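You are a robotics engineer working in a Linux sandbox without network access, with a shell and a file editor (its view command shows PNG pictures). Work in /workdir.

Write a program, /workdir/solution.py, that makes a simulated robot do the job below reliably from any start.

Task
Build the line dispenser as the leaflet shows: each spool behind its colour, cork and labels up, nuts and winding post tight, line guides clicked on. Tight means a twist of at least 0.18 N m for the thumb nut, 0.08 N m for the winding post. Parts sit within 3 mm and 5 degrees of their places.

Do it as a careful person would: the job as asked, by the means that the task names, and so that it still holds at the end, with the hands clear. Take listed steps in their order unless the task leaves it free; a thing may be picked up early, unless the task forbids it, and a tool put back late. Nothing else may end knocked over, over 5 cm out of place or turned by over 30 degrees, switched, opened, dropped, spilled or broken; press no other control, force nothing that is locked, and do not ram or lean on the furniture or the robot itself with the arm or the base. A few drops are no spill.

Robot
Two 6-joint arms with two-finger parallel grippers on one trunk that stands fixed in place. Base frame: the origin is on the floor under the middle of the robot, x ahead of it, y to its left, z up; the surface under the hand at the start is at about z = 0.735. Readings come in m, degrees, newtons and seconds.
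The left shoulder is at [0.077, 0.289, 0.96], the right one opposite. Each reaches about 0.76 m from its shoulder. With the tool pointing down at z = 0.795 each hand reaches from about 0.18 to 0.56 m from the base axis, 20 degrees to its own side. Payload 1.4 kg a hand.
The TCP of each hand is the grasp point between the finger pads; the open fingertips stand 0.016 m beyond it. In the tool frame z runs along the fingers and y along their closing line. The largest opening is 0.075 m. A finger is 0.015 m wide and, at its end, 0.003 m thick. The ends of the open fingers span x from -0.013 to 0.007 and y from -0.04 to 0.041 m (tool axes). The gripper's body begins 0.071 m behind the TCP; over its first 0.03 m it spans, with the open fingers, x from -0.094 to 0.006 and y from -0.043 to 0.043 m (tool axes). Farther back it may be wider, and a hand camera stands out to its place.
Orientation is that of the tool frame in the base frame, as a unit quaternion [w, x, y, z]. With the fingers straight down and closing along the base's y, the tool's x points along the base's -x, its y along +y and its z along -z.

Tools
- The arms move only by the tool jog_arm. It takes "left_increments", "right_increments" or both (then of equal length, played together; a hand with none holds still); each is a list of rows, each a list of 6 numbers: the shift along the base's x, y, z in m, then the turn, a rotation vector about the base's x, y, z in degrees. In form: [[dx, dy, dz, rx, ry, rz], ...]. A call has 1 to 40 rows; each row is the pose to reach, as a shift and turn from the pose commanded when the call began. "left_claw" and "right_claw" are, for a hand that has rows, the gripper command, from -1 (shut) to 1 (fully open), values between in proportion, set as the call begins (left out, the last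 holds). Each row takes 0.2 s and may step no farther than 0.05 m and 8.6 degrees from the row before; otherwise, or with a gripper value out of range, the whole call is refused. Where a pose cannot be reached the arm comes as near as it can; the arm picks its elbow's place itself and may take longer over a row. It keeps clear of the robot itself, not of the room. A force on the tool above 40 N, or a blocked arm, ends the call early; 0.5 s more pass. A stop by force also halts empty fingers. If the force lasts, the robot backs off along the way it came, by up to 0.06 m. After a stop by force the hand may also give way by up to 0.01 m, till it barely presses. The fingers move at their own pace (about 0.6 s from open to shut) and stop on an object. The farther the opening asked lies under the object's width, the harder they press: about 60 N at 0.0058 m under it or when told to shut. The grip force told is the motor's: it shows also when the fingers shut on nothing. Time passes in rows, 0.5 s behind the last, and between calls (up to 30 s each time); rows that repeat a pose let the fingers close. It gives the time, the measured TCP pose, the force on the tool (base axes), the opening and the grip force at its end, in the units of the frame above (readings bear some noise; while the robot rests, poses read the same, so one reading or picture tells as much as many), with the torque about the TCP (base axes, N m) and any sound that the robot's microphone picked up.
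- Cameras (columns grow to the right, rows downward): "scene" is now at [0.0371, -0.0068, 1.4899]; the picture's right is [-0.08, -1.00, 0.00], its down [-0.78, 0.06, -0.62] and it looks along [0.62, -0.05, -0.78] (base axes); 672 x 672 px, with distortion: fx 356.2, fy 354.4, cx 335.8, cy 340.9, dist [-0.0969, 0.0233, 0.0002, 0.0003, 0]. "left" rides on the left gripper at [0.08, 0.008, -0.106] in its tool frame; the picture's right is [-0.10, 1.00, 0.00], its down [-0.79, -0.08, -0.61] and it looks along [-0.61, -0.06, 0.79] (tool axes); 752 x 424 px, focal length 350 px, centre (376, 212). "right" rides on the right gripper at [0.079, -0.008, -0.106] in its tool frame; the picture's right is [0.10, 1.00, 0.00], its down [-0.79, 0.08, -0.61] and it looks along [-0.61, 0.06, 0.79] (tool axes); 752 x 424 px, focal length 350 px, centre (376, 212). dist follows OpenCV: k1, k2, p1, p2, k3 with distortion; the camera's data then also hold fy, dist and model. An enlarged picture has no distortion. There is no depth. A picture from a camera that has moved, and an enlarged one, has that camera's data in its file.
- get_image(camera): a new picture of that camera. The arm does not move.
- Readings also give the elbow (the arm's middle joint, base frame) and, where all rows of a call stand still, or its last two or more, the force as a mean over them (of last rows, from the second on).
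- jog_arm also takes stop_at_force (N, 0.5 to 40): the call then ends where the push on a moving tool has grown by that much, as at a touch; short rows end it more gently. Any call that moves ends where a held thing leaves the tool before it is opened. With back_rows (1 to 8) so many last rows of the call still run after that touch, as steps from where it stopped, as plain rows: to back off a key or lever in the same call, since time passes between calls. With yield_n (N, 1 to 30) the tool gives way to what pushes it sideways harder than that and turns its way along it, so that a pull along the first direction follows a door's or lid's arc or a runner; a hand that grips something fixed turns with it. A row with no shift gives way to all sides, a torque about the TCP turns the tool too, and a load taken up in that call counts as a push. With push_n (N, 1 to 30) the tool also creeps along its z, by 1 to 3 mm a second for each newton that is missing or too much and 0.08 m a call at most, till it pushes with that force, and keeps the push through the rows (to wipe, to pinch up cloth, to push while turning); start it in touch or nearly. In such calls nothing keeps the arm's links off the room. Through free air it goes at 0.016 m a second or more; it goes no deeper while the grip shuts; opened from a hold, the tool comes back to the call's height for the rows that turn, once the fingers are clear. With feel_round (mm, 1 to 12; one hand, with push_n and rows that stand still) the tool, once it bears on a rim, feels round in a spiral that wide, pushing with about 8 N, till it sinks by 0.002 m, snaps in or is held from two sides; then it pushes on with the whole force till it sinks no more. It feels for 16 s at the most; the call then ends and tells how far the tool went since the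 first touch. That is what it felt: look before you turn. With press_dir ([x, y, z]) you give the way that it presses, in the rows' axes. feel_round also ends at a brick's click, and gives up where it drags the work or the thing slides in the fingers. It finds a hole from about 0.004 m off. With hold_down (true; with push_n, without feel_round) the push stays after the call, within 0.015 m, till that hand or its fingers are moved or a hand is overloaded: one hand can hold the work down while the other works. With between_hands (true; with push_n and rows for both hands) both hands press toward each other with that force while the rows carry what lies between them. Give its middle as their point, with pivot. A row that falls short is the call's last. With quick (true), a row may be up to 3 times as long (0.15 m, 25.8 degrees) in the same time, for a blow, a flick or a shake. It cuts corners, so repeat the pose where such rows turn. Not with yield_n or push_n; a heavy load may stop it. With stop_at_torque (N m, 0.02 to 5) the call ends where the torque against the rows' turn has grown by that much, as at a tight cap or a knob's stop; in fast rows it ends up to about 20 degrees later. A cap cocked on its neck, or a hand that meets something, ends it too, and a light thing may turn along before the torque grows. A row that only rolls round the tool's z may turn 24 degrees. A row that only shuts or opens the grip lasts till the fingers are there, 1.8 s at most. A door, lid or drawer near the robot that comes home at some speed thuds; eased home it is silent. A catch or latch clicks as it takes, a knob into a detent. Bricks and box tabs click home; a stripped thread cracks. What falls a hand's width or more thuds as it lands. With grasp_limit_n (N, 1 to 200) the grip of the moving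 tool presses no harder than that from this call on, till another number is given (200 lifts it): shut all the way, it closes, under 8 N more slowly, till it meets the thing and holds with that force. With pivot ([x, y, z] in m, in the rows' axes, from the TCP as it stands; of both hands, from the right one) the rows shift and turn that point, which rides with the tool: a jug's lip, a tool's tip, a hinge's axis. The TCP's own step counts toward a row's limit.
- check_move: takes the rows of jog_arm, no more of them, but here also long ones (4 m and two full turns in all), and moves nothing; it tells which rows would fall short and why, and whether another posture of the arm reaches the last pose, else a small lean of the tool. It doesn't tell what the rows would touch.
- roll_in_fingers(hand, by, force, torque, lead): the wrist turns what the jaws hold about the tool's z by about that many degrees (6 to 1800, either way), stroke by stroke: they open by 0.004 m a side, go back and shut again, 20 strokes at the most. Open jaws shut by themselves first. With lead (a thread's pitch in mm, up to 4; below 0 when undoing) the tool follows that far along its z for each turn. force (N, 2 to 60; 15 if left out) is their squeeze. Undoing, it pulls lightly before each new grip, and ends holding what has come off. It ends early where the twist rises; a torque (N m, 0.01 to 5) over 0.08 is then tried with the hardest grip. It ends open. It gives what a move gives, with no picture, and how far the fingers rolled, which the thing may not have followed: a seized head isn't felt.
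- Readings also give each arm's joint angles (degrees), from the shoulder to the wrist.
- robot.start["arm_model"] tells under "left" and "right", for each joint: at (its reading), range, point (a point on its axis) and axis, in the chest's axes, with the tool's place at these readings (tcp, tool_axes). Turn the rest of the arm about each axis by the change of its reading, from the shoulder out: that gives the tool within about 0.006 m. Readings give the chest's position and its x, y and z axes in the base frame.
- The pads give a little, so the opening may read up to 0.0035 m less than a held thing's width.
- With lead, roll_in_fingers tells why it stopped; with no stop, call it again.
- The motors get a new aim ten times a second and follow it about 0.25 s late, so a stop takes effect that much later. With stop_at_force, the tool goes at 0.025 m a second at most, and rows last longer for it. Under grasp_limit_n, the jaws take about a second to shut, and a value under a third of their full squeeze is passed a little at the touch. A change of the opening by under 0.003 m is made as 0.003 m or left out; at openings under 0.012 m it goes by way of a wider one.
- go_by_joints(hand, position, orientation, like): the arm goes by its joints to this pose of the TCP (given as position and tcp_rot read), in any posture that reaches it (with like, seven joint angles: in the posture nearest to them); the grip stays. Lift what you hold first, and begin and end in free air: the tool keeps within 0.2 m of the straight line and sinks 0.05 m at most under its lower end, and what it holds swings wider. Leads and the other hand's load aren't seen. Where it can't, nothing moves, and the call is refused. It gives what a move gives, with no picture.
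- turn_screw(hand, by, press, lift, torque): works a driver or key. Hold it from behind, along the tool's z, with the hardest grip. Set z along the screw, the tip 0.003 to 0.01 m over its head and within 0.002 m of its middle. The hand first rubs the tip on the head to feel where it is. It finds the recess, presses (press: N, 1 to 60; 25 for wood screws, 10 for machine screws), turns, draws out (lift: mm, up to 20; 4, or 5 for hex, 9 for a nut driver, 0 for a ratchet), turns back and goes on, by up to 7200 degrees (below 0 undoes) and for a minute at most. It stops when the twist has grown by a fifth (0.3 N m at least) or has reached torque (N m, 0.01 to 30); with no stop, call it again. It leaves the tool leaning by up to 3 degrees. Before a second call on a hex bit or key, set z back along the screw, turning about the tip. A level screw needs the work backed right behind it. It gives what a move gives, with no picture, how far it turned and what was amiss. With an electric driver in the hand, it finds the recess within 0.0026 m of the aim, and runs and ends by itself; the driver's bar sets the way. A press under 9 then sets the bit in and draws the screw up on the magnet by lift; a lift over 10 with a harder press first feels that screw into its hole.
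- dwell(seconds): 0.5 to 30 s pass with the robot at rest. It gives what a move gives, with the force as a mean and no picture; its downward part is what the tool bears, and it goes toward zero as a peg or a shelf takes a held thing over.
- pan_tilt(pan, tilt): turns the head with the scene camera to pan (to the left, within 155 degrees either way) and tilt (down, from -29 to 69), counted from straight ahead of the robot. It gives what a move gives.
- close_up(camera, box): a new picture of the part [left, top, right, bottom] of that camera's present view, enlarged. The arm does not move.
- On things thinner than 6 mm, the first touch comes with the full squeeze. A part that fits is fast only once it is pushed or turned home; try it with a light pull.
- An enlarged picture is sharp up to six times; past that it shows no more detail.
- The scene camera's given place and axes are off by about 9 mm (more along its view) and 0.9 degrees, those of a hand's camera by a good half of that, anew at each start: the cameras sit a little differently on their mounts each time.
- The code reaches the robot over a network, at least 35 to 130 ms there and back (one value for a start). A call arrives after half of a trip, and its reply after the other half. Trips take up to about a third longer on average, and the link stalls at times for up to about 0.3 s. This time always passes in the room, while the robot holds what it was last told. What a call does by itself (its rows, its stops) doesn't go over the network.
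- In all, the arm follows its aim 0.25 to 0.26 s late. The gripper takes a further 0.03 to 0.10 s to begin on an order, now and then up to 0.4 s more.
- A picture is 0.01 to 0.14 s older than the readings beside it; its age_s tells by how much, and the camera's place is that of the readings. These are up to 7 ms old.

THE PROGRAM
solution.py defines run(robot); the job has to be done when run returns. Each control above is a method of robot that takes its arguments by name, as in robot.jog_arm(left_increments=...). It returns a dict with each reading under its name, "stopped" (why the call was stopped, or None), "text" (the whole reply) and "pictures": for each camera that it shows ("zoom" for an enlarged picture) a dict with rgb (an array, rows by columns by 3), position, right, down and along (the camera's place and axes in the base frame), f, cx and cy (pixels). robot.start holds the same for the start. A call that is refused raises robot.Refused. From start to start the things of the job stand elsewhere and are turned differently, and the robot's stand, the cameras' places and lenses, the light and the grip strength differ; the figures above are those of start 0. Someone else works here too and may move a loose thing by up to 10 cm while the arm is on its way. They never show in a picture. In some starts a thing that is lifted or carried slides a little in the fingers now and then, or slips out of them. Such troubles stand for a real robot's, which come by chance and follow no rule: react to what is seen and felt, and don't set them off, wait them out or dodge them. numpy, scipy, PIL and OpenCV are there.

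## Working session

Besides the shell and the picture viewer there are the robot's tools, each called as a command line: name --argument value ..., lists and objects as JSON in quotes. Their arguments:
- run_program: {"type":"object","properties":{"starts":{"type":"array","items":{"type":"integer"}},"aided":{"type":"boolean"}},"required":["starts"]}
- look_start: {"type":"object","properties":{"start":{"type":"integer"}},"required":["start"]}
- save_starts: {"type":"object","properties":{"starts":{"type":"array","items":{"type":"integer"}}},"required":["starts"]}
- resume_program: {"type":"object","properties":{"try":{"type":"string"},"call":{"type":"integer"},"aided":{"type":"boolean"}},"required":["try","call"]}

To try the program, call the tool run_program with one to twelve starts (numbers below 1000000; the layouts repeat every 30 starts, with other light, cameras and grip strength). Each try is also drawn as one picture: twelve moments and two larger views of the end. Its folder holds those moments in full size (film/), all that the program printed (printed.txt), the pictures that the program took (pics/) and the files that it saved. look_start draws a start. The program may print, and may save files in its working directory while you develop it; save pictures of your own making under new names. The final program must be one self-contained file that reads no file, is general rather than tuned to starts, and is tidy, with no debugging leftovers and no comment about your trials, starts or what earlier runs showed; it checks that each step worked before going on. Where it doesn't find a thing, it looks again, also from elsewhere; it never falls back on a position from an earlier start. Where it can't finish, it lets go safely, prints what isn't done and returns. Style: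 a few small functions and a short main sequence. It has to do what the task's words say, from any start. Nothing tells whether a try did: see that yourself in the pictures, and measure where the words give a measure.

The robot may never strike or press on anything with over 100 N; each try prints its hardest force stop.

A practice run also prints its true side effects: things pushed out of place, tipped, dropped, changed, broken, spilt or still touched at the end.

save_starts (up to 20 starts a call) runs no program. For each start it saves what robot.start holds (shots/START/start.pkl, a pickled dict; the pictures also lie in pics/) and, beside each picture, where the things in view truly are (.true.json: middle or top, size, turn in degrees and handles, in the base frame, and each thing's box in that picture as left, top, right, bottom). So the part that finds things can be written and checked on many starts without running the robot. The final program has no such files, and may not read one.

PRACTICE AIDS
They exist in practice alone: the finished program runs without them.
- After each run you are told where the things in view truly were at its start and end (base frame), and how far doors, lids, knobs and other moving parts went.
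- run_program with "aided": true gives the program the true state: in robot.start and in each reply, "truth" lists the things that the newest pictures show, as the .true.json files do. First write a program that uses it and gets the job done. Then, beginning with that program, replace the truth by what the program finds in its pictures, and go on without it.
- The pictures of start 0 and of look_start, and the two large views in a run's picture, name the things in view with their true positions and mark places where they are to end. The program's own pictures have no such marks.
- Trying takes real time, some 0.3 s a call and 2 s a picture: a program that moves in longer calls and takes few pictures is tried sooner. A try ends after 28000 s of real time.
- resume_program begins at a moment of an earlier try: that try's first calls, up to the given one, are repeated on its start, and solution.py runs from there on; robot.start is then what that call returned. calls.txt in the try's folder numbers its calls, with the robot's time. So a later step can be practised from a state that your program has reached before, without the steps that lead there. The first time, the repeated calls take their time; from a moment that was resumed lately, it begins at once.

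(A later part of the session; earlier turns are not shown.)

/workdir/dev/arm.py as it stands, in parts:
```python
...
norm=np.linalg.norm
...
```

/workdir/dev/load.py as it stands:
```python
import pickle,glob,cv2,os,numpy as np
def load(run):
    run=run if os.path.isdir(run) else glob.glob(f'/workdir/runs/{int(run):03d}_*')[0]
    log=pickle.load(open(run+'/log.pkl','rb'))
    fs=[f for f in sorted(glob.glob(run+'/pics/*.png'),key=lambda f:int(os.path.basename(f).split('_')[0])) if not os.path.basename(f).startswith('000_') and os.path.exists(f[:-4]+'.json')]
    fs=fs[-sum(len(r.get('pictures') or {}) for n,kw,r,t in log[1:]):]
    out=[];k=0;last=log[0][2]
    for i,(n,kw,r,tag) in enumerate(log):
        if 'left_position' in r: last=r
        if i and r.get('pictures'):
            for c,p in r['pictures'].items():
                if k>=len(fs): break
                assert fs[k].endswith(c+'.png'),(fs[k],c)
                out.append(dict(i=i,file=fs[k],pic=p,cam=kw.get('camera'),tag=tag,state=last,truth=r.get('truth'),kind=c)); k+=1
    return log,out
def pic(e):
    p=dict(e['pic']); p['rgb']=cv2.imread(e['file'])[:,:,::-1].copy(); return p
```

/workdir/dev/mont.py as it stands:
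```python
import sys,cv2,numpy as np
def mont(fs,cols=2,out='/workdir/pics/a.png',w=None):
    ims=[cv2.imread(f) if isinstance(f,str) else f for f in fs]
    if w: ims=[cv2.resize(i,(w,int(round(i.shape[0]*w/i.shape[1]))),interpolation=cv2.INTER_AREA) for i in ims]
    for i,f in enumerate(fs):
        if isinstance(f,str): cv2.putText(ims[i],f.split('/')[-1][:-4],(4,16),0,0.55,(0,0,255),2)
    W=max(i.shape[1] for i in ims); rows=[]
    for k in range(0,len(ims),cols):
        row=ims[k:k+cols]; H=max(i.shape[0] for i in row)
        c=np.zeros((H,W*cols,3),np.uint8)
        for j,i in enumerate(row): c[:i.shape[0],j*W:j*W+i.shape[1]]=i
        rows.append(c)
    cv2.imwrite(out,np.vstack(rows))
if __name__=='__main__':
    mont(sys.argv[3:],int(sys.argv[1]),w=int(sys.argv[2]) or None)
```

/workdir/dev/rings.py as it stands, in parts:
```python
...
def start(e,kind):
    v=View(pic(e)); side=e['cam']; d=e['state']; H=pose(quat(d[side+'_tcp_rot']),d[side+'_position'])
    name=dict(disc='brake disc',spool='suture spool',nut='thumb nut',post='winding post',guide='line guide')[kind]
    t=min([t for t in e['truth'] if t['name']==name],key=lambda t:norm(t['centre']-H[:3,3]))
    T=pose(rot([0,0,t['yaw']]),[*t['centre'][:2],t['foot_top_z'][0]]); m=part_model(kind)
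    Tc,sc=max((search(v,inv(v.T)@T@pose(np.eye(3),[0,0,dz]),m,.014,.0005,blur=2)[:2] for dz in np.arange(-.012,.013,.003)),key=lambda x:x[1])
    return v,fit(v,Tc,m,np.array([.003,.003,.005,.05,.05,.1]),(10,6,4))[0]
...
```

View /workdir/start0/pics/000_scene.png

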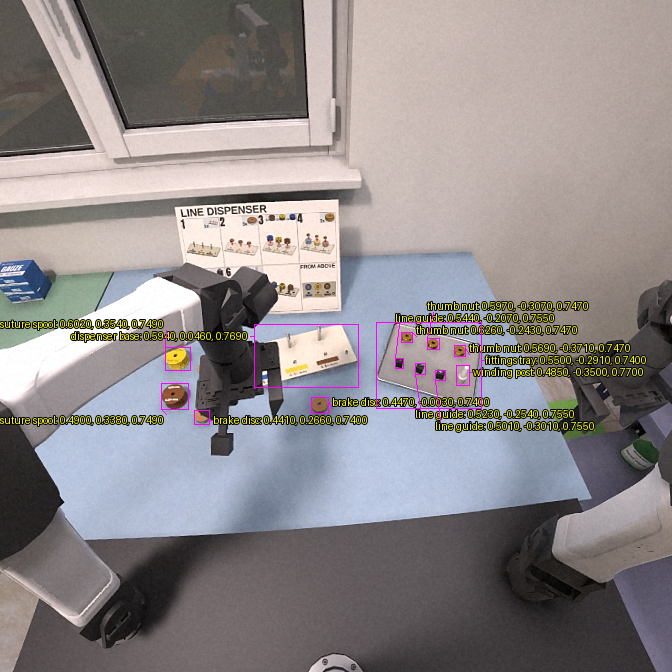

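```bash
cd /workdir; cat dump2.py; python dump2.py; ls runs; ls runs/025_start32 runs/025_start32/pics; cat dev/e15.py dev/e16.py dev/e17.py dev/e18.py dev/e19.py dev/e20.py dev/e21.py
```

```text
import json,pickle,numpy as np
for s in range(30):
    T={}
    for c in ('scene','left','right'):
        for t in json.load(open(f'shots/{s}/pics/000_{c}.true.json'))['things']:
            T[(t['name'],tuple(t['centre']))]=t
    d=pickle.load(open(f'shots/{s}/start.pkl','rb'))
    sh=[np.array(d['arm_model'][k]['point'][0])[:2]+d['chest position'][:2] for k in('left','right')]
    out=f"{s:2d} "
    for n in ('dispenser base','fittings tray','suture spool','brake disc'):
        out+=n.split()[-1][:2]+':'
        for (nn,c),t in T.items():
            if nn==n:
                r=min(np.linalg.norm(np.array(c[:2])-h) for h in sh)
                out+=f"({c[0]*100:.0f},{c[1]*100:.0f}"+(f",{t['yaw']:.0f}" if n in('dispenser base','fittings tray') else f" r{r*100:.0f}")+')'
        out+=' '
    print(out)
print(sh)
 0 ba:(59,5,-77) tr:(55,-29,-114) sp:(66,27 r60)(60,35 r54)(49,34 r43) di:(44,27 r38)(45,-0 r49) 
 1 ba:(43,14,-143) tr:(44,-24,-67) sp:(54,45 r50)(45,42 r40) di:(38,33 r32)(53,33 r47)(45,34 r39) 
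 2 ba:(46,14,-178) tr: sp:(58,32 r52)(66,38 r60)(47,36 r42) di:(55,43 r51)(69,12 r65)(41,26 r35) 
 3 ba:(46,3,-114) tr:(46,-38,-79) sp:(54,29 r48)(62,28 r56)(45,25 r39) di:(25,25 r20)(66,20 r61)(62,7 r60) 
 4 ba:(42,-21,168) tr:(44,-45,-85) sp:(44,3 r47)(55,10 r52)(43,12 r41) di:(57,-1 r59)(66,-21 r61)(61,22 r56) 
 5 ba:(50,10,-8) tr:(57,-33,-62) sp:(59,31 r53)(78,31 r72)(45,23 r40) di:(68,18 r64)(72,4 r71)(51,-9 r50) 
 6 ba:(32,-2,-15) tr:(42,-32,-120) sp:(40,22 r35)(59,23 r54)(50,28 r44) di:(59,1 r60)(72,39 r67)(57,33 r52) 
 7 ba:(50,10,-13) tr:(53,-23,-125) sp:(54,31 r48)(66,31 r60)(40,33 r34) di:(48,45 r44)(58,40 r53)(77,32 r71) 
 8 ba:(43,21,177) tr:(49,-14,-66) sp:(55,39 r50)(74,36 r69)(46,45 r42) di:(60,9 r58)(64,28 r58)(34,44 r31) 
 9 ba:(50,4,-88) tr:(45,-29,-87) sp:(54,33 r48)(58,24 r53)(41,25 r35) di:(63,-7 r61)(55,41 r50)(66,6 r65) 
10 ba:(50,4,-91) tr:(55,-31,-114) sp:(54,31 r48)(76,26 r70)(37,34 r31) di:(68,8 r65)(38,-10 r38)(58,43 r54) 
11 ba:(59,2,-110) tr:(51,-38,-86) sp:(59,24 r54)(66,32 r60)(48,29 r42) di:(37,-8 r38)(44,6 r45)(76,23 r71) 
12 ba:(37,16,-160) tr:(52,-15,-111) sp:(48,42 r43)(44,56 r46) di:(64,35 r58)(59,26 r53) 
13 ba:(39,-18,-174) tr:(49,-53,-124) sp:(55,15 r51)(66,3 r66)(42,2 r45) di:(63,-11 r60)(62,19 r58)(61,-26 r55) 
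14 ba:(43,14,9) tr:(53,-13,-102) sp:(47,38 r42)(67,54 r65)(53,52 r52) di:(56,32 r50)(65,20 r60)(42,28 r36) 
15 ba:(48,9,-94) tr:(50,-23,-76) sp:(55,37 r49)(76,33 r70)(46,35 r40) di:(34,12 r33)(66,24 r61)(59,-1 r60) 
16 ba:(62,6,-66) tr:(54,-30,-87) sp:(59,31 r53)(62,41 r57)(53,42 r48) di:(68,48 r64)(46,30 r40)(44,5 r46) 
17 ba:(53,10,-87) tr:(42,-29,-114) sp:(55,33 r49)(64,39 r58)(36,23 r31) di:(39,11 r38)(55,46 r51)(61,46 r57) 
18 ba:(49,-18,173) tr:(49,-46,-92) sp:(57,5 r57)(68,18 r63)(56,15 r53) di:(38,-2 r43)(49,29 r43)(72,-2 r72) 
19 ba:(55,-2,-154) tr:(49,-30,-78) sp:(46,22 r41)(64,31 r58)(47,31 r41) di:(28,17 r25)(64,19 r59)(46,43 r42) 
20 ba:(65,9,-82) tr:(54,-25,-125) sp:(60,36 r54)(69,33 r63)(50,30 r44) di:(80,25 r74)(46,1 r50)(38,20 r34) 
21 ba:(53,2,68) tr:(52,-35,-99) sp:(59,22 r54)(69,27 r63)(45,24 r39) di:(61,37 r56)(52,26 r46)(68,-6 r67) 
22 ba:(39,12,25) tr:(49,-17,-63) sp:(60,46 r56)(77,45 r72)(50,44 r46) di:(42,34 r37)(55,32 r49)(63,29 r57) 
23 ba:(54,6,-26) tr:(44,-21,-82) sp:(61,31 r55)(33,41 r29) di:(44,49 r43)(68,33 r62) 
24 ba:(50,2,-71) tr:(52,-35,-78) sp:(54,31 r48)(74,31 r68)(45,32 r39) di:(50,22 r45)(58,22 r53)(64,18 r59) 
25 ba:(49,14,-9) tr:(55,-26,-70) sp:(56,28 r50)(73,26 r67)(51,40 r46) di:(38,29 r32)(41,0 r46) 
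26 ba:(49,6,-24) tr:(54,-27,-110) sp:(59,40 r54)(73,29 r67)(41,38 r36) di:(42,27 r36)(68,18 r64)(71,4 r70) 
27 ba:(51,6,1) tr:(54,-20,-94) sp:(63,37 r58)(42,38 r37) di:(30,38 r25)(60,22 r55)(44,22 r38) 
28 ba:(57,10,-103) tr:(48,-22,-72) sp:(44,31 r38)(59,48 r56)(33,31 r27) di:(45,43 r41)(35,6 r38)(46,50 r45) 
29 ba:(60,-7,-92) tr:(41,-28,-91) sp:(46,15 r43)(61,24 r55)(52,30 r46) di:(47,-8 r47)(41,6 r42)(49,5 r49) 
[array([0.0602, 0.2999]), array([ 0.0602, -0.3001])]
003_start10
004_start10
005_start9
006_start9
007_start10
008_start20
009_start0
009_start13
009_start22
010_start9
011_start9
012_start9
013_start9
014_start9
015_start6
016_start9
017_start9
018_start9
019_start9
020_start9
021_start9
022_start9
023_start20
023_start22
024_start22
024_start6
025_start128
025_start162
025_start194
025_start231
025_start263
025_start296
025_start32
025_start328
025_start64
025_start95
runs/025_start32:
calls.txt
film
film.png
log.pkl
pics
printed.txt
solution.py

runs/025_start32/pics:
000_left.json
000_left.png
000_right.json
000_right.png
000_scene.json
000_scene.png
005_zoom.json
005_zoom.png
006_zoom.json
006_zoom.png
def main(robot):
    (L,R),W=begin(robot); T=W['T']; a=R
    kind='guide'; Tp=pose(rot([0,0,-95]),[.408,-.273,.739]); a.go(([.408,-.273,.87],facing(20))); Rg=facing(85,0)
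    G=pick(a,kind,Tp,Rg,50); a.rise(.05)
    G,T,h=align(a,kind,G,T,[SLOT[1]+.00025,-.0241],.0084,yaw=0)
    robot.mark('guide',(L,R),T=T,G=G,h=h)
    p,Rt=a.p.copy(),a.R.copy()
    a.shift([0,0,-h-.002],step=.003,hold=1)
    for f in(0,3,6,10,14,18,22,26,30,35):
        if f: a.press(np.r_[p[:2],a.p[2]-.001],Rt,f)
        st(a,f); z=apply(inv(T),(a.H@G)[:3,3])*1e3; a.look(); print(z,yaw_of(a.seen,NAME[kind],a.p))
        if 'click' in a.last['text']: break
    full(a); zoom_on(a,(a.H@G)[:3,3],.03)
    a.press(a.p,a.R,0); a.grip(.03); a.rise(.03); full(a); show(a.seen,NAME[kind]); zoom_on(a,apply(T,[SLOT[1],-.024,.01]),.03); a.rise(.07)
    a.go(([.3,-.3,.9],facing(0))); a.park(); r=robot.get_image(camera='scene'); kind='post'
    robot.mark('free2',(L,R),T=T)
    Tp=true_parts(r,kind)[0]; Rg=facing(a.az(Tp[:3,3]),0)
    G=pick(a,kind,Tp,Rg,30); a.rise(.05)
    robot.mark('post',(L,R),T=T,G=G)
    G,T,h=align(a,kind,G,T,[.1204,-.036],.011)
    robot.mark('post2',(L,R),T=T,G=G,h=h)
def main(robot):
    (L,R),W=begin(robot); T=W['T']; a=R; G=W['G']; kind='guide'; spot=[SLOT[1]+.00025,-.0241]; z=.0095
    G=G@pose(np.eye(3),(a.H@G)[:3,:3].T@T[:3,:3]@[.0022,.0012,.0015]); full(a)
    def goal(dz):
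        now=heading((a.H@G)[:3,0]); now+=wrap(heading(T[:3,0])-now,180)
        Hg=pose(rot([0,0,now]),apply(T,[*spot,z+dz]))@inv(G); return Hg[:3,3],Hg[:3,:3]
    for k in range(5):
        for i in range(8):
            a.settle(*goal(.004)); v=full(a)
            Tc,info=fit(v,inv(v.T)@T,plate_model,np.array([.01,.01,.01,.05,.05,.05]),(16,8,4,3))
            T=a.level(v.T@Tc,PZ)
            rel=inv(T)@a.H@G; e=rel[:3,3]-[*spot,z]; print('plate',info['n'],round(info['rms'],2),'e',e*1e3,np.degrees(rel[:2,2]),heading(rel[:3,0]).round(1),a.lean)
            if norm(e[:2])<.0008: break
        p,Rt=a.p.copy(),a.R.copy(); robot.tag='touch'
        a.shift([0,0,-e[2]-.003],step=.003,hold=1)
        for f in(0,4,8,12,16,20,25,30):
            if f: a.press(np.r_[p[:2],a.p[2]],Rt,f)
            st(a,f); zz=apply(inv(T),(a.H@G)[:3,3])*1e3; full(a); t=yaw_of(a.seen,NAME[kind],a.p); print(zz,t)
            if f==0: zoom_on(a,(a.H@G)[:3,3]+.01*UP,.025)
            if 'click' in a.last['text'] or (f==8 and t[0][2]>.7725): break
        robot.tag=''
        if 'click' in a.last['text'] or t[0][2]<.766: break
        a.rise(.01)
    full(a); zoom_on(a,(a.H@G)[:3,3],.03)
    a.press(a.p,a.R,0); a.grip(.03); a.rise(.06); full(a); show(a.seen,NAME[kind])
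    robot.mark('on',(L,R),T=T)
    tour(a,T,[*spot,.012],[(90,.07,.0),(45,.07,.01),(0,.07,0),(-45,.07,0),(-90,.07,0),(-20,.12,.03),(60,.11,.04)])
def main(robot):
    (L,R),W=begin(robot); T=W['T']; a=R; G=W['G']; kind='post'
    d=T[:3,:3]@[-.015,.035,0]
    a.settle(a.p+d-.01*UP,a.R)
    for i in range(6):
        a.shift([0,0,-.005],step=.003,hold=1); a.look(); t=yaw_of(a.seen,NAME[kind],a.p); st(a); print(t)
        if t[0][2]<.7785: break
    a.grip(.04); a.rise(.06); a.look(); t=yaw_of(a.seen,NAME[kind],a.p); print(t)
    spot=apply(inv(T),a.p); spot[2]=.03; print(spot)
    robot.mark('on',(L,R),T=T)
    tour(a,T,spot,[(0,.06,.0),(45,.06,.01),(90,.06,0),(-45,.06,0),(-90,.06,0),(-20,.10,.03),(20,.05,.04)],.045)
def main(robot):
    (L,R),W=begin(robot); T=W['T']; a=R; kind='post'
    Tp=pose(np.eye(3),apply(T,[.1086,-.0037,0]))
    G=pick(a,kind,Tp,facing(a.az(Tp[:3,3])),30); a.rise(.02)
    G,T,h=align(a,kind,G,T,[.1204,-.036],.011)
    robot.mark('post2',(L,R),T=T,G=G,h=h)
    p,Rt=a.p.copy(),a.R.copy()
    a.shift([0,0,-h-.003],step=.003,hold=1)
    for f in(0,3,6):
        if f: a.press(np.r_[p[:2],a.p[2]],Rt,f)
        st(a,f); zz=apply(inv(T),(a.H@G)[:3,3])*1e3; full(a); t=yaw_of(a.seen,NAME[kind],a.p); print(zz,t)
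    zoom_on(a,(a.H@G)[:3,3]+.03*UP,.045)
    a.play([(a.pc,rot(a.Rc[:,2]*95*t)@a.Rc) for t in np.arange(1,15)/14],stop_at_torque=.15)
    st(a,'turn'); zz=apply(inv(T),(a.H@G)[:3,3])*1e3; full(a); t=yaw_of(a.seen,NAME[kind],a.p); print(zz,t)
    robot.mark('started',(L,R),T=T,G=G)
    if t[0][2]<.788: 
        a.press(a.p,a.R,0); strokes(a,kind,20,.18,pitch=.001)
        robot.mark('tight',(L,R),T=T,G=G)
        for i in range(5):
            a.play([(a.pc,rot(a.Rc[:,2]*1.)@a.Rc)]*3); a.look(); print(i,a.q[5].round(1),a.Tq,a.F,yaw_of(a.seen,NAME[kind],a.p))
            if a.Tq[2]>.22: break
def main(robot):
    (L,R),W=begin(robot); T=W['T']; a=R; kind='post'
    def twist(kind,n):
        for i in range(n):
            a.play([(a.pc,rot(a.Rc[:,2]*2.)@a.Rc)]*3); a.look(); print(i,a.q[5].round(1),a.Tq[2],yaw_of(a.seen,NAME[kind],a.p)[1],[l for l in a.last['text'].split('\n') if 'heard' in l],end='; ')
        print()
    twist('post',10); a.play([(a.pr,a.Rr)]*2); a.grip(0,grasp_limit_n=60); twist('post',10)
    a.play([(a.pr,a.Rr)]*2); a.grip(.05); a.rise(.06)
    p=apply(T,[SLOT[1],.028,.059]); R=facing(a.az(p)+30); a.go((p+.04*UP,R)); T=see_plate(a,T); p=apply(T,[SLOT[1],.028,.059])
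    a.settle(p,R); a.settle(p,R); a.grip(0,grasp_limit_n=25); st(a); twist('nut',14); a.play([(a.pr,a.Rr)]*2); a.grip(0,grasp_limit_n=60); twist('nut',14)
def spot(a,kind,T,span):
    S=see_part(a,kind,T,span,sigma=(.003,.003,.004,.01,.01,.1)); a.sag+=T[2,3]-S[2,3]; print((S[:3,3]*1e3).round(1),a.sag); return pose(np.eye(3),[*S[:2,3],T[2,3]])
def rake(a,kind,T,t,roll,f):
    c=T[:3,3]; az=a.az(c); u=rot([0,0,az])[:,0]; R=facing(az,t)@rot([0,0,roll])
    tip=lambda T,h:T[:3,3]-u*.004+UP*(TALL[kind]+h)-R[:,2]*.014
    p=tip(T,.08)-u*.06; a.go((np.r_[p[:2]-u[:2]*.12,.92],facing(az,20)),(p,R),opening=0.004)
    a.go((tip(T,.06)-u*.03,R),hold=1); st(a); T=spot(a,kind,T,.04)
    for i in range(4):
        a.settle(tip(T,.025),R); T=spot(a,kind,T,.012); e=a.p-tip(T,.025); print('e',e*1e3,a.q,a.lag)
        if norm(e)<.005: break
    a.glide(tip(T,-.002)-a.p); st(a); a.look()
    a.glide([0,0,-.002],push=-f*UP); st(a); a.look(); print(yaw_of(a.seen,NAME[kind],c))
    for k in range(4):
        a.glide(-u*.03,push=-f*UP-u*f*.5); st(a,k); a.look(); print([(x['centre'],x['tilt']) for x in tr(a.seen,NAME[kind]) if norm(np.array(x['centre'])-a.p)<.1])
    a.glide([0,0,.06]); a.look(); st(a)
def main(robot):
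    (L,R),W=begin(robot); R.park(); L.park(); r=robot.pan_tilt(pan=0,tilt=58); r=robot.get_image(camera='scene'); a=L; calibrate(a)
    kind,T=max(((k,T) for k in('disc','spool') for T in true_parts(r,k)),key=lambda x:norm((x[1][:3,3]-a.sh)[:2])); print(kind,T[:3,3])
    rake(a,kind,T,55 if kind=='disc' else 52,-90 if kind=='disc' else 90,4)
def main(robot):
    (L,R),W=begin(robot); R.park(); L.park(); r=robot.pan_tilt(pan=0,tilt=58)
    for box in([40,150,360,470],[312,150,632,470]): robot.close_up(camera='scene',box=box)
```

```bash
cd /workdir/dev; python mont.py 2 0 ../runs/025_start32/pics/005_zoom.png ../runs/025_start32/pics/006_zoom.png ../runs/025_start263/pics/005_zoom.png ../runs/025_start263/pics/006_zoom.png; cat ../runs/025_start32/pics/005_zoom.json; python - <<'E'
from load import *
log,P=load('/workdir/runs/025_start32')
for e in P:
    print(e['file'],e['pic'])
for t in P[0]['truth']: print(t)
print(log[1][2]['text'])
E
```

```text
{"position": [0.0299, 0.0001, 1.4812], "right": [0.0016, -1.0, 0.0], "down": [-0.8469, -0.0014, -0.5317], "along": [0.5317, 0.0008, -0.8469], "f": 663.0, "cx": 622.5, "cy": 402.7, "age_s": 0.029}/workdir/runs/025_start32/pics/005_zoom.png {'position': array([2.9900e-02, 1.0000e-04, 1.4812e+00]), 'right': array([ 0.0016, -1.    ,  0.    ]), 'down': array([-0.8469, -0.0014, -0.5317]), 'along': array([ 5.317e-01,  8.000e-04, -8.469e-01]), 'f': 663.0, 'cx': 622.5, 'cy': 402.7, 'age_s': 0.029}
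/workdir/runs/025_start32/pics/006_zoom.png {'position': array([2.9900e-02, 1.0000e-04, 1.4812e+00]), 'right': array([ 0.0016, -1.    ,  0.    ]), 'down': array([-0.8469, -0.0013, -0.5317]), 'along': array([ 5.317e-01,  8.000e-04, -8.469e-01]), 'f': 663.8, 'cx': 48.8, 'cy': 402.7, 'age_s': 0.032}
{'name': 'dispenser base', 'centre': [0.465, 0.144, 0.769], 'size': [0.28, 0.13, 0.068], 'yaw': -178.0, 'tilt': 0, 'foot_top_z': [0.735, 0.803]}
{'name': 'brake disc', 'centre': [0.554, 0.426, 0.74], 'size': [0.037, 0.037, 0.01], 'yaw': -81.0, 'tilt': 0, 'foot_top_z': [0.735, 0.745]}
{'name': 'suture spool', 'centre': [0.576, 0.32, 0.749], 'size': [0.052, 0.052, 0.028], 'yaw': -113.0, 'tilt': 0, 'foot_top_z': [0.735, 0.763]}
{'name': 'brake disc', 'centre': [0.686, 0.123, 0.74], 'size': [0.037, 0.037, 0.01], 'yaw': 43.0, 'tilt': 0, 'foot_top_z': [0.735, 0.745]}
{'name': 'suture spool', 'centre': [0.656, 0.376, 0.749], 'size': [0.052, 0.052, 0.028], 'yaw': -85.0, 'tilt': 0, 'foot_top_z': [0.735, 0.763]}
{'name': 'brake disc', 'centre': [0.409, 0.259, 0.74], 'size': [0.037, 0.037, 0.01], 'yaw': 73.0, 'tilt': 0, 'foot_top_z': [0.735, 0.745]}
{'name': 'suture spool', 'centre': [0.473, 0.36, 0.749], 'size': [0.052, 0.052, 0.028], 'yaw': -48.0, 'tilt': 0, 'foot_top_z': [0.735, 0.763]}
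{'name': 'thumb nut', 'centre': [0.61, -0.069, 0.747], 'size': [0.027, 0.027, 0.016], 'yaw': -25.0, 'tilt': 0, 'foot_top_z': [0.739, 0.755]}
{'name': 'line guide', 'centre': [0.529, -0.032, 0.755], 'size': [0.018, 0.014, 0.033], 'yaw': -107.0, 'tilt': 0, 'foot_top_z': [0.739, 0.772]}
{'name': 'thumb nut', 'centre': [0.581, -0.133, 0.747], 'size': [0.027, 0.027, 0.016], 'yaw': -25.0, 'tilt': 0, 'foot_top_z': [0.739, 0.755]}
{'name': 'line guide', 'centre': [0.507, -0.079, 0.755], 'size': [0.018, 0.014, 0.033], 'yaw': -127.0, 'tilt': 0, 'foot_top_z': [0.739, 0.772]}
{'name': 'thumb nut', 'centre': [0.552, -0.197, 0.747], 'size': [0.027, 0.027, 0.016], 'yaw': -25.0, 'tilt': 0, 'foot_top_z': [0.739, 0.755]}
{'name': 'line guide', 'centre': [0.485, -0.127, 0.755], 'size': [0.018, 0.014, 0.033], 'yaw': -110.0, 'tilt': 0, 'foot_top_z': [0.739, 0.772]}
{'name': 'winding post', 'centre': [0.469, -0.175, 0.77], 'size': [0.02, 0.02, 0.062], 'yaw': -25.0, 'tilt': 0, 'foot_top_z': [0.739, 0.801]}
time: 2.4
left_position: [0.287, 0.5638, 0.9585]
left_tcp_rot: [0.001, -0.004, 1.0, 0.007]
left_wrist_force: [-0.4, -0.3, 1.2]
left_wrist_torque: [-0.01, -0.01, -0.03]
left_width: 0.075
left_grip_force: 0.1
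left_joint angles: [-44.1, 23.2, 0.0, 81.5, 74.8, 90.5, -43.5]
left_elbow: [0.1489, 0.3862, 1.2031]
right_position: [0.1996, -0.5415, 0.9577]
right_tcp_rot: [0.003, 0.485, 0.875, -0.008]
right_wrist_force: [0.2, 0.0, 0.9]
right_wrist_torque: [0.05, 0.04, 0.04]
right_width: 0.075
right_grip_force: 0.0
right_joint angles: [-59.4, 10.6, 0.0, 97.9, 70.8, 90.6, -1.4]
right_elbow: [0.0951, -0.3591, 1.2191]
right joints allow a turn about the tool's z of: [120.0, -120.0]
chest position: [0.0, -0.0, 0.96]
chest axes: [[1.0, 0.0, 0.0], [0.0, 1.0, 0.0], [0.0, 0.0, 1.0]]
head pan, tilt: [8.4, 49.6]
```

View /workdir/pics/a.png

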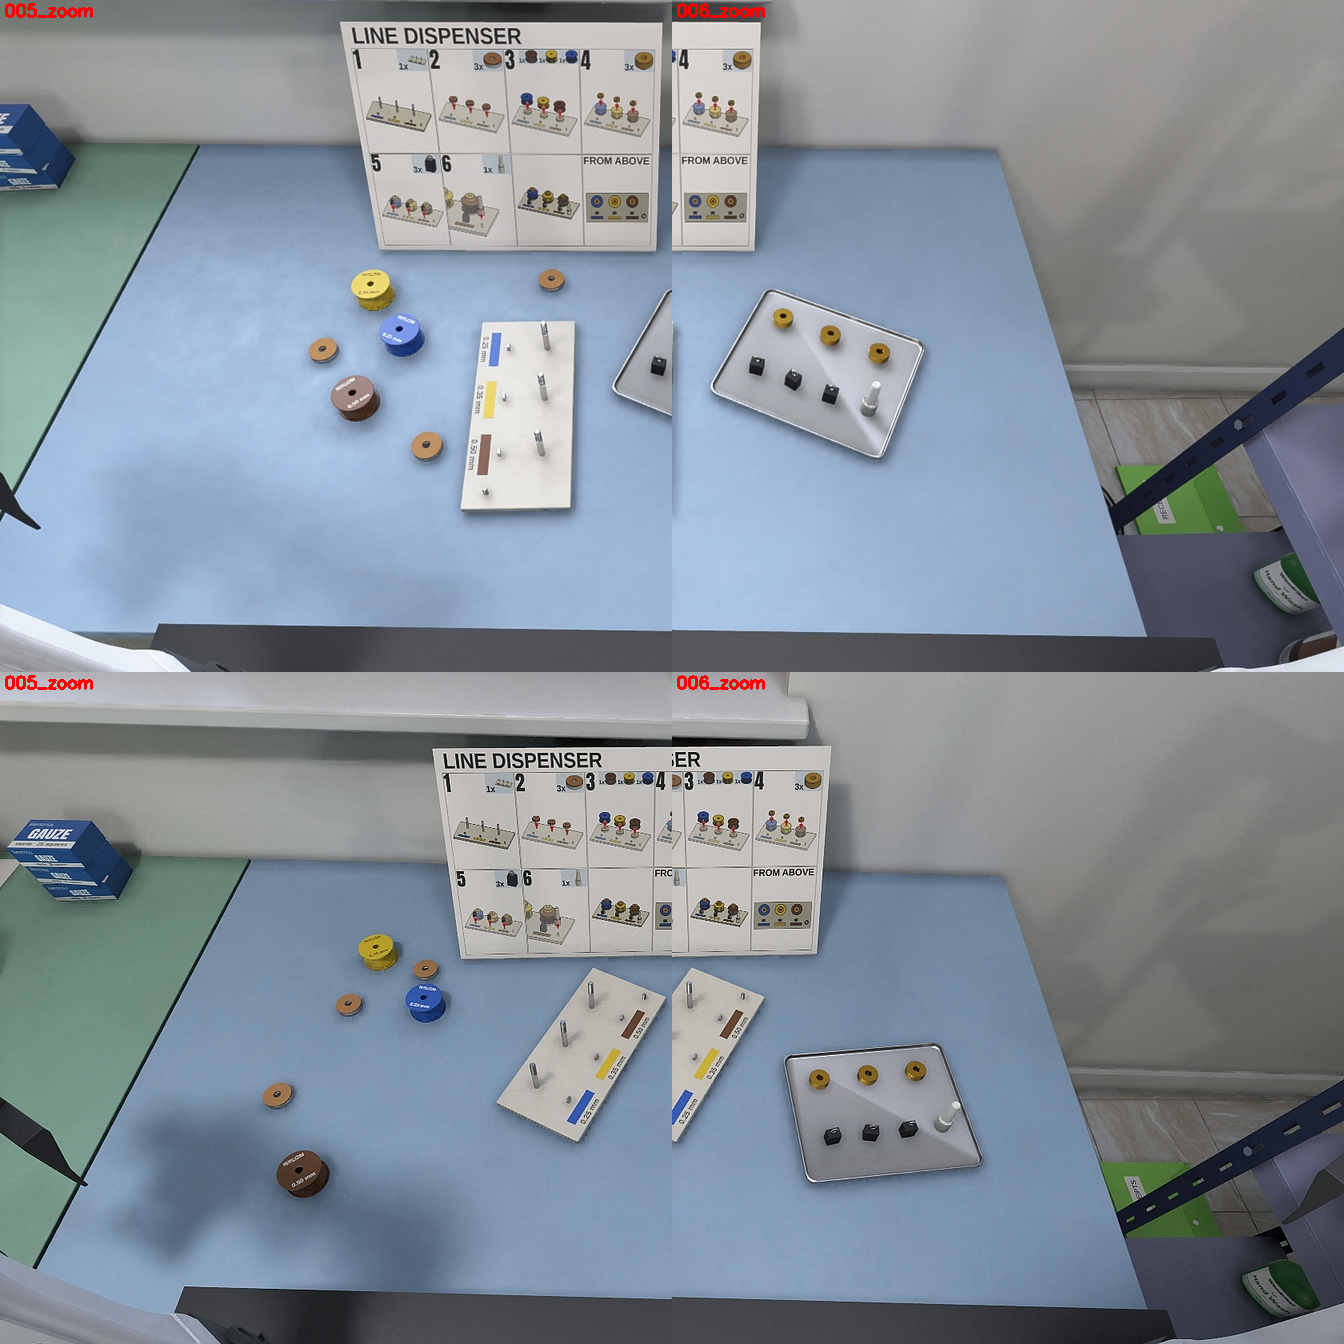

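```bash
mkdir -p /workdir/src; cd /workdir/src
cat > m0_head.py <<'E'
"""Builds the line dispenser with two soft arms.

The head camera surveys the table before every step. The base is first drawn to where
the hands can stand upright over its pins, and parts that lie too far are fetched nearer.
Each part is then guided onto its pin by the hand's own camera, in the leaflet's order.
Lengths are in m, angles in degrees; a pose is a 4 x 4 matrix in the base frame.
"""
from collections import namedtuple
from functools import lru_cache

import cv2
import numpy as np
from numpy.linalg import inv, norm
from scipy.optimize import least_squares
from scipy.spatial.transform import Rotation

UP = np.array([0., 0., 1.])
TABLE, TRAY, PLATE = .735, .739, .747       # heights of the table, the tray's floor, the base's top
CARRY = .855                                # height of the TCP on its ways

# The base in its own frame: origin in the middle of its top, labels toward -y.
BASE_HALF = np.array([.14, .065])
SLOTS = dict(blue=-.092, yellow=-.012, brown=.068)
LABEL_HALF, LABEL_Y = .028, (-.0497, -.03685)
SPINDLE_Y, PEG_Y, STUD = .028, -.0241, (.1204, -.036)

# width, height: size. hold: how far over its foot the fingertips end. squeeze: grip in N.
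# pin: height of the top of its pin on the base. seat: height of its foot once it is home.
Kind = namedtuple('Kind', 'width height hold squeeze pin seat')
KINDS = dict(disc=Kind(.038, .010, .0025, 25, .056, 0),
             spool=Kind(.053, .028, .0025, 40, .056, .010),
             nut=Kind(.028, .016, .005, 25, .056, .038),
             guide=Kind(.018, .033, .010, 50, .0095, 0),
             post=Kind(.020, .062, .034, 30, .011, 0),
             spindle=Kind(.008, .056, .010, 30, 0, 0))
Part = namedtuple('Part', 'kind colour pose')       # the pose is that of its foot


class Miss(Exception):
    """A step did not work out; the table has to be looked at again."""


# ---------------------------------------------------------------- geometry

def rot(v):
    return cv2.Rodrigues(np.radians(np.asarray(v, float)))[0]


def rvec(R):
    return Rotation.from_matrix(R).as_rotvec(degrees=True)


def unit(v):
    return v / norm(v, axis=-1, keepdims=True)


def wrap(angle, full=360):
    return (angle + full / 2) % full - full / 2


def heading(v):
    return np.degrees(np.arctan2(v[..., 1], v[..., 0]))


def pose(p, R=np.eye(3)):
    T = np.eye(4)
    T[:3, :3], T[:3, 3] = R, p
    return T


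def upright(p, yaw=0):
    return pose(p, rot(UP * yaw))


def apply(T, points):
    return np.asarray(points) @ T[:3, :3].T + T[:3, 3]


def facing(yaw, tilt=0):
    """Tool axes with the fingers down, their tips tilted toward the direction yaw."""
    return rot(UP * yaw) @ rot([0, 180 - tilt, 0])


def grid(xs, ys, zs=(0,)):
    return np.stack(np.meshgrid(xs, ys, zs, indexing='ij'), -1).reshape(-1, 3)

E
cat > m1_kin.py <<'E'

# ---------------------------------------------------------------- the arm

# Each joint: its axis, and its place in the frame of the joint before it.
JOINT_AXES = np.eye(3)[[2, 1, 1, 1, 0, 2]]
JOINT_PLACES = np.array([[0, 0, 0], [.02, 0, 0], [0, 0, .264], [-.06, 0, .245], [0, 0, .074], [0, 0, 0]])
TCP = np.array([.044, 0, .1663])
LOWEST = np.array([-110, -80, 28, -84, -80, -112])
HIGHEST = np.array([110, 112, 168, 84, 80, 112])
STIFFNESS = np.radians([80, 80, 80, 10, 10, 10])        # N m per degree
FRICTION = np.array([.33, 1.35, .8, .6, .68, .55])      # degrees by which a joint trails its aim
RUN_UP = np.array([1.5, 4.5, 3.5, 2.8, 2.2, 2.2])       # degrees that take up this slack for certain


def forward(shoulder, q):
    """Pose of the TCP and its Jacobian at the joint angles q."""
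    p, R, places, axes = shoulder, np.eye(3), [], []
    for axis, place, angle in zip(JOINT_AXES, JOINT_PLACES, q):
        p, R = p + R @ place, R @ rot(axis * angle)
        places.append(p)
        axes.append(R @ axis)
    p = p + R @ TCP
    return pose(p, R), np.vstack([np.cross(axes, p - places).T, np.transpose(axes)])


def inverse(shoulder, T):
    """Joint angles for a pose of the TCP; the elbow is straight where it is too far."""
    wrist = apply(T, -TCP) - shoulder
    turn = heading(wrist)
    R = rot(-UP * turn) @ T[:3, :3]
    pitch = np.arctan2(R[0, 2], R[2, 2]) % (2 * np.pi)
    x, z = np.array([norm(wrist[:2]) - JOINT_PLACES[1, 0], wrist[2]]) \
        - JOINT_PLACES[4, 2] * np.array([np.sin(pitch), np.cos(pitch)])
    upper, fore = norm(JOINT_PLACES[2:4], axis=1)
    bend = np.arccos(np.clip((x * x + z * z - upper ** 2 - fore ** 2) / (2 * upper * fore), -1, 1))
    lift = np.arctan2(x, z) - np.arctan2(fore * np.sin(bend), upper + fore * np.cos(bend))
    bend -= np.arctan2(JOINT_PLACES[3, 0], JOINT_PLACES[3, 2])
    return np.r_[turn, np.degrees([lift, bend, pitch - lift - bend, -np.arcsin(R[1, 2]),
                                   np.arctan2(R[1, 0], R[1, 1])])]
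E
cat m0_head.py m1_kin.py > /tmp/t.py; cat >> /tmp/t.py <<'E'
import pickle,glob,json
np.set_printoptions(precision=3,suppress=True,linewidth=170)
for run in ['020_start9','023_start20','008_start20']:
    log=pickle.load(open(f'/workdir/runs/{run}/log.pkl','rb'))
    E=[]
    for n,kw,r,*t in log:
        if 'left_position' not in r: continue
        for s,g in(('left',1),('right',-1)):
            w,x,y,z=r[s+'_tcp_rot']; T=pose(r[s+'_position'],Rotation.from_quat([x,y,z,w]).as_matrix())
            sh=np.array([.06,.3*g,.96]); q=inverse(sh,T); j=np.delete(r[s+'_joint angles'],2)
            E.append(np.r_[q*[-1,1,1,1,1,1]-j+[0,0,0,0,90,0],norm(forward(sh,q)[0]-T)])
    E=np.array(E); print(E.mean(0),E.std(0))
for s in (0,7,13,21):
    d=pickle.load(open(f'/workdir/shots/{s}/start.pkl','rb')); print(d['chest position'],d['arm_model']['left']['point'][0],d['arm_model']['right']['point'][0],d['chest axes'][0])
print(d['arm_model']['left']['range'],d['arm_model']['right']['range']); print(d.keys())
tl=set()
for f in glob.glob('/workdir/shots/*/pics/*.true.json'):
    for t in json.load(open(f))['things']: tl.add((t['name'],t.get('tilt')))
print(tl)
E
python /tmp/t.py
```

```text
[-29.01   -0.012   0.025  -0.006  -1.073   0.549   0.   ] [29.422  0.044  0.064  0.066  1.07   0.548  0.   ]
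[58.655 -0.     0.017 -0.02  -4.724 58.443  0.   ] [59.09   0.088  0.153  0.11   7.237 81.253  0.   ]
[-41.06   -0.022   0.033  -0.01   -0.656  32.249   0.   ] [49.474  0.053  0.08   0.061  0.646 32.243  0.   ]
[-0.0, 0.0001, 0.9599] [0.06, 0.3, -0.0409] [0.06, -0.3, -0.0409] [1.0, 0.0, 0.0]
[0.0, -0.0, 0.9601] [0.06, 0.3, -0.0409] [0.06, -0.3, -0.0409] [1.0, 0.0, 0.0]
[-0.0, 0.0001, 0.9602] [0.06, 0.3, -0.0409] [0.06, -0.3, -0.0409] [1.0, 0.0, 0.0]
[0.0001, -0.0001, 0.96] [0.06, 0.3, -0.0409] [0.06, -0.3, -0.0409] [1.0, 0.0, 0.0]
[[-148.0, 173.0], [-88.0, 118.0], [0.0, 0.0], [2.0, 175.0], [-88.0, 88.0], [2.0, 178.0], [-118.0, 118.0]] [[-148.0, 173.0], [-88.0, 118.0], [0.0, 0.0], [2.0, 175.0], [-88.0, 88.0], [2.0, 178.0], [-118.0, 118.0]]
dict_keys(['stopped', 'text', 'time', 'left_position', 'left_tcp_rot', 'left_wrist_force', 'left_wrist_torque', 'left_width', 'left_grip_force', 'left_joint angles', 'left_elbow', 'right_position', 'right_tcp_rot', 'right_wrist_force', 'right_wrist_torque', 'right_width', 'right_grip_force', 'right_joint angles', 'right_elbow', 'chest position', 'chest axes', 'head pan, tilt', 'pictures', 'arm_model'])
{('suture spool', 0), ('dispenser base', 0), ('winding post', 0), ('line guide', 0), ('thumb nut', 0), ('fittings tray', 0), ('brake disc', 0)}
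```

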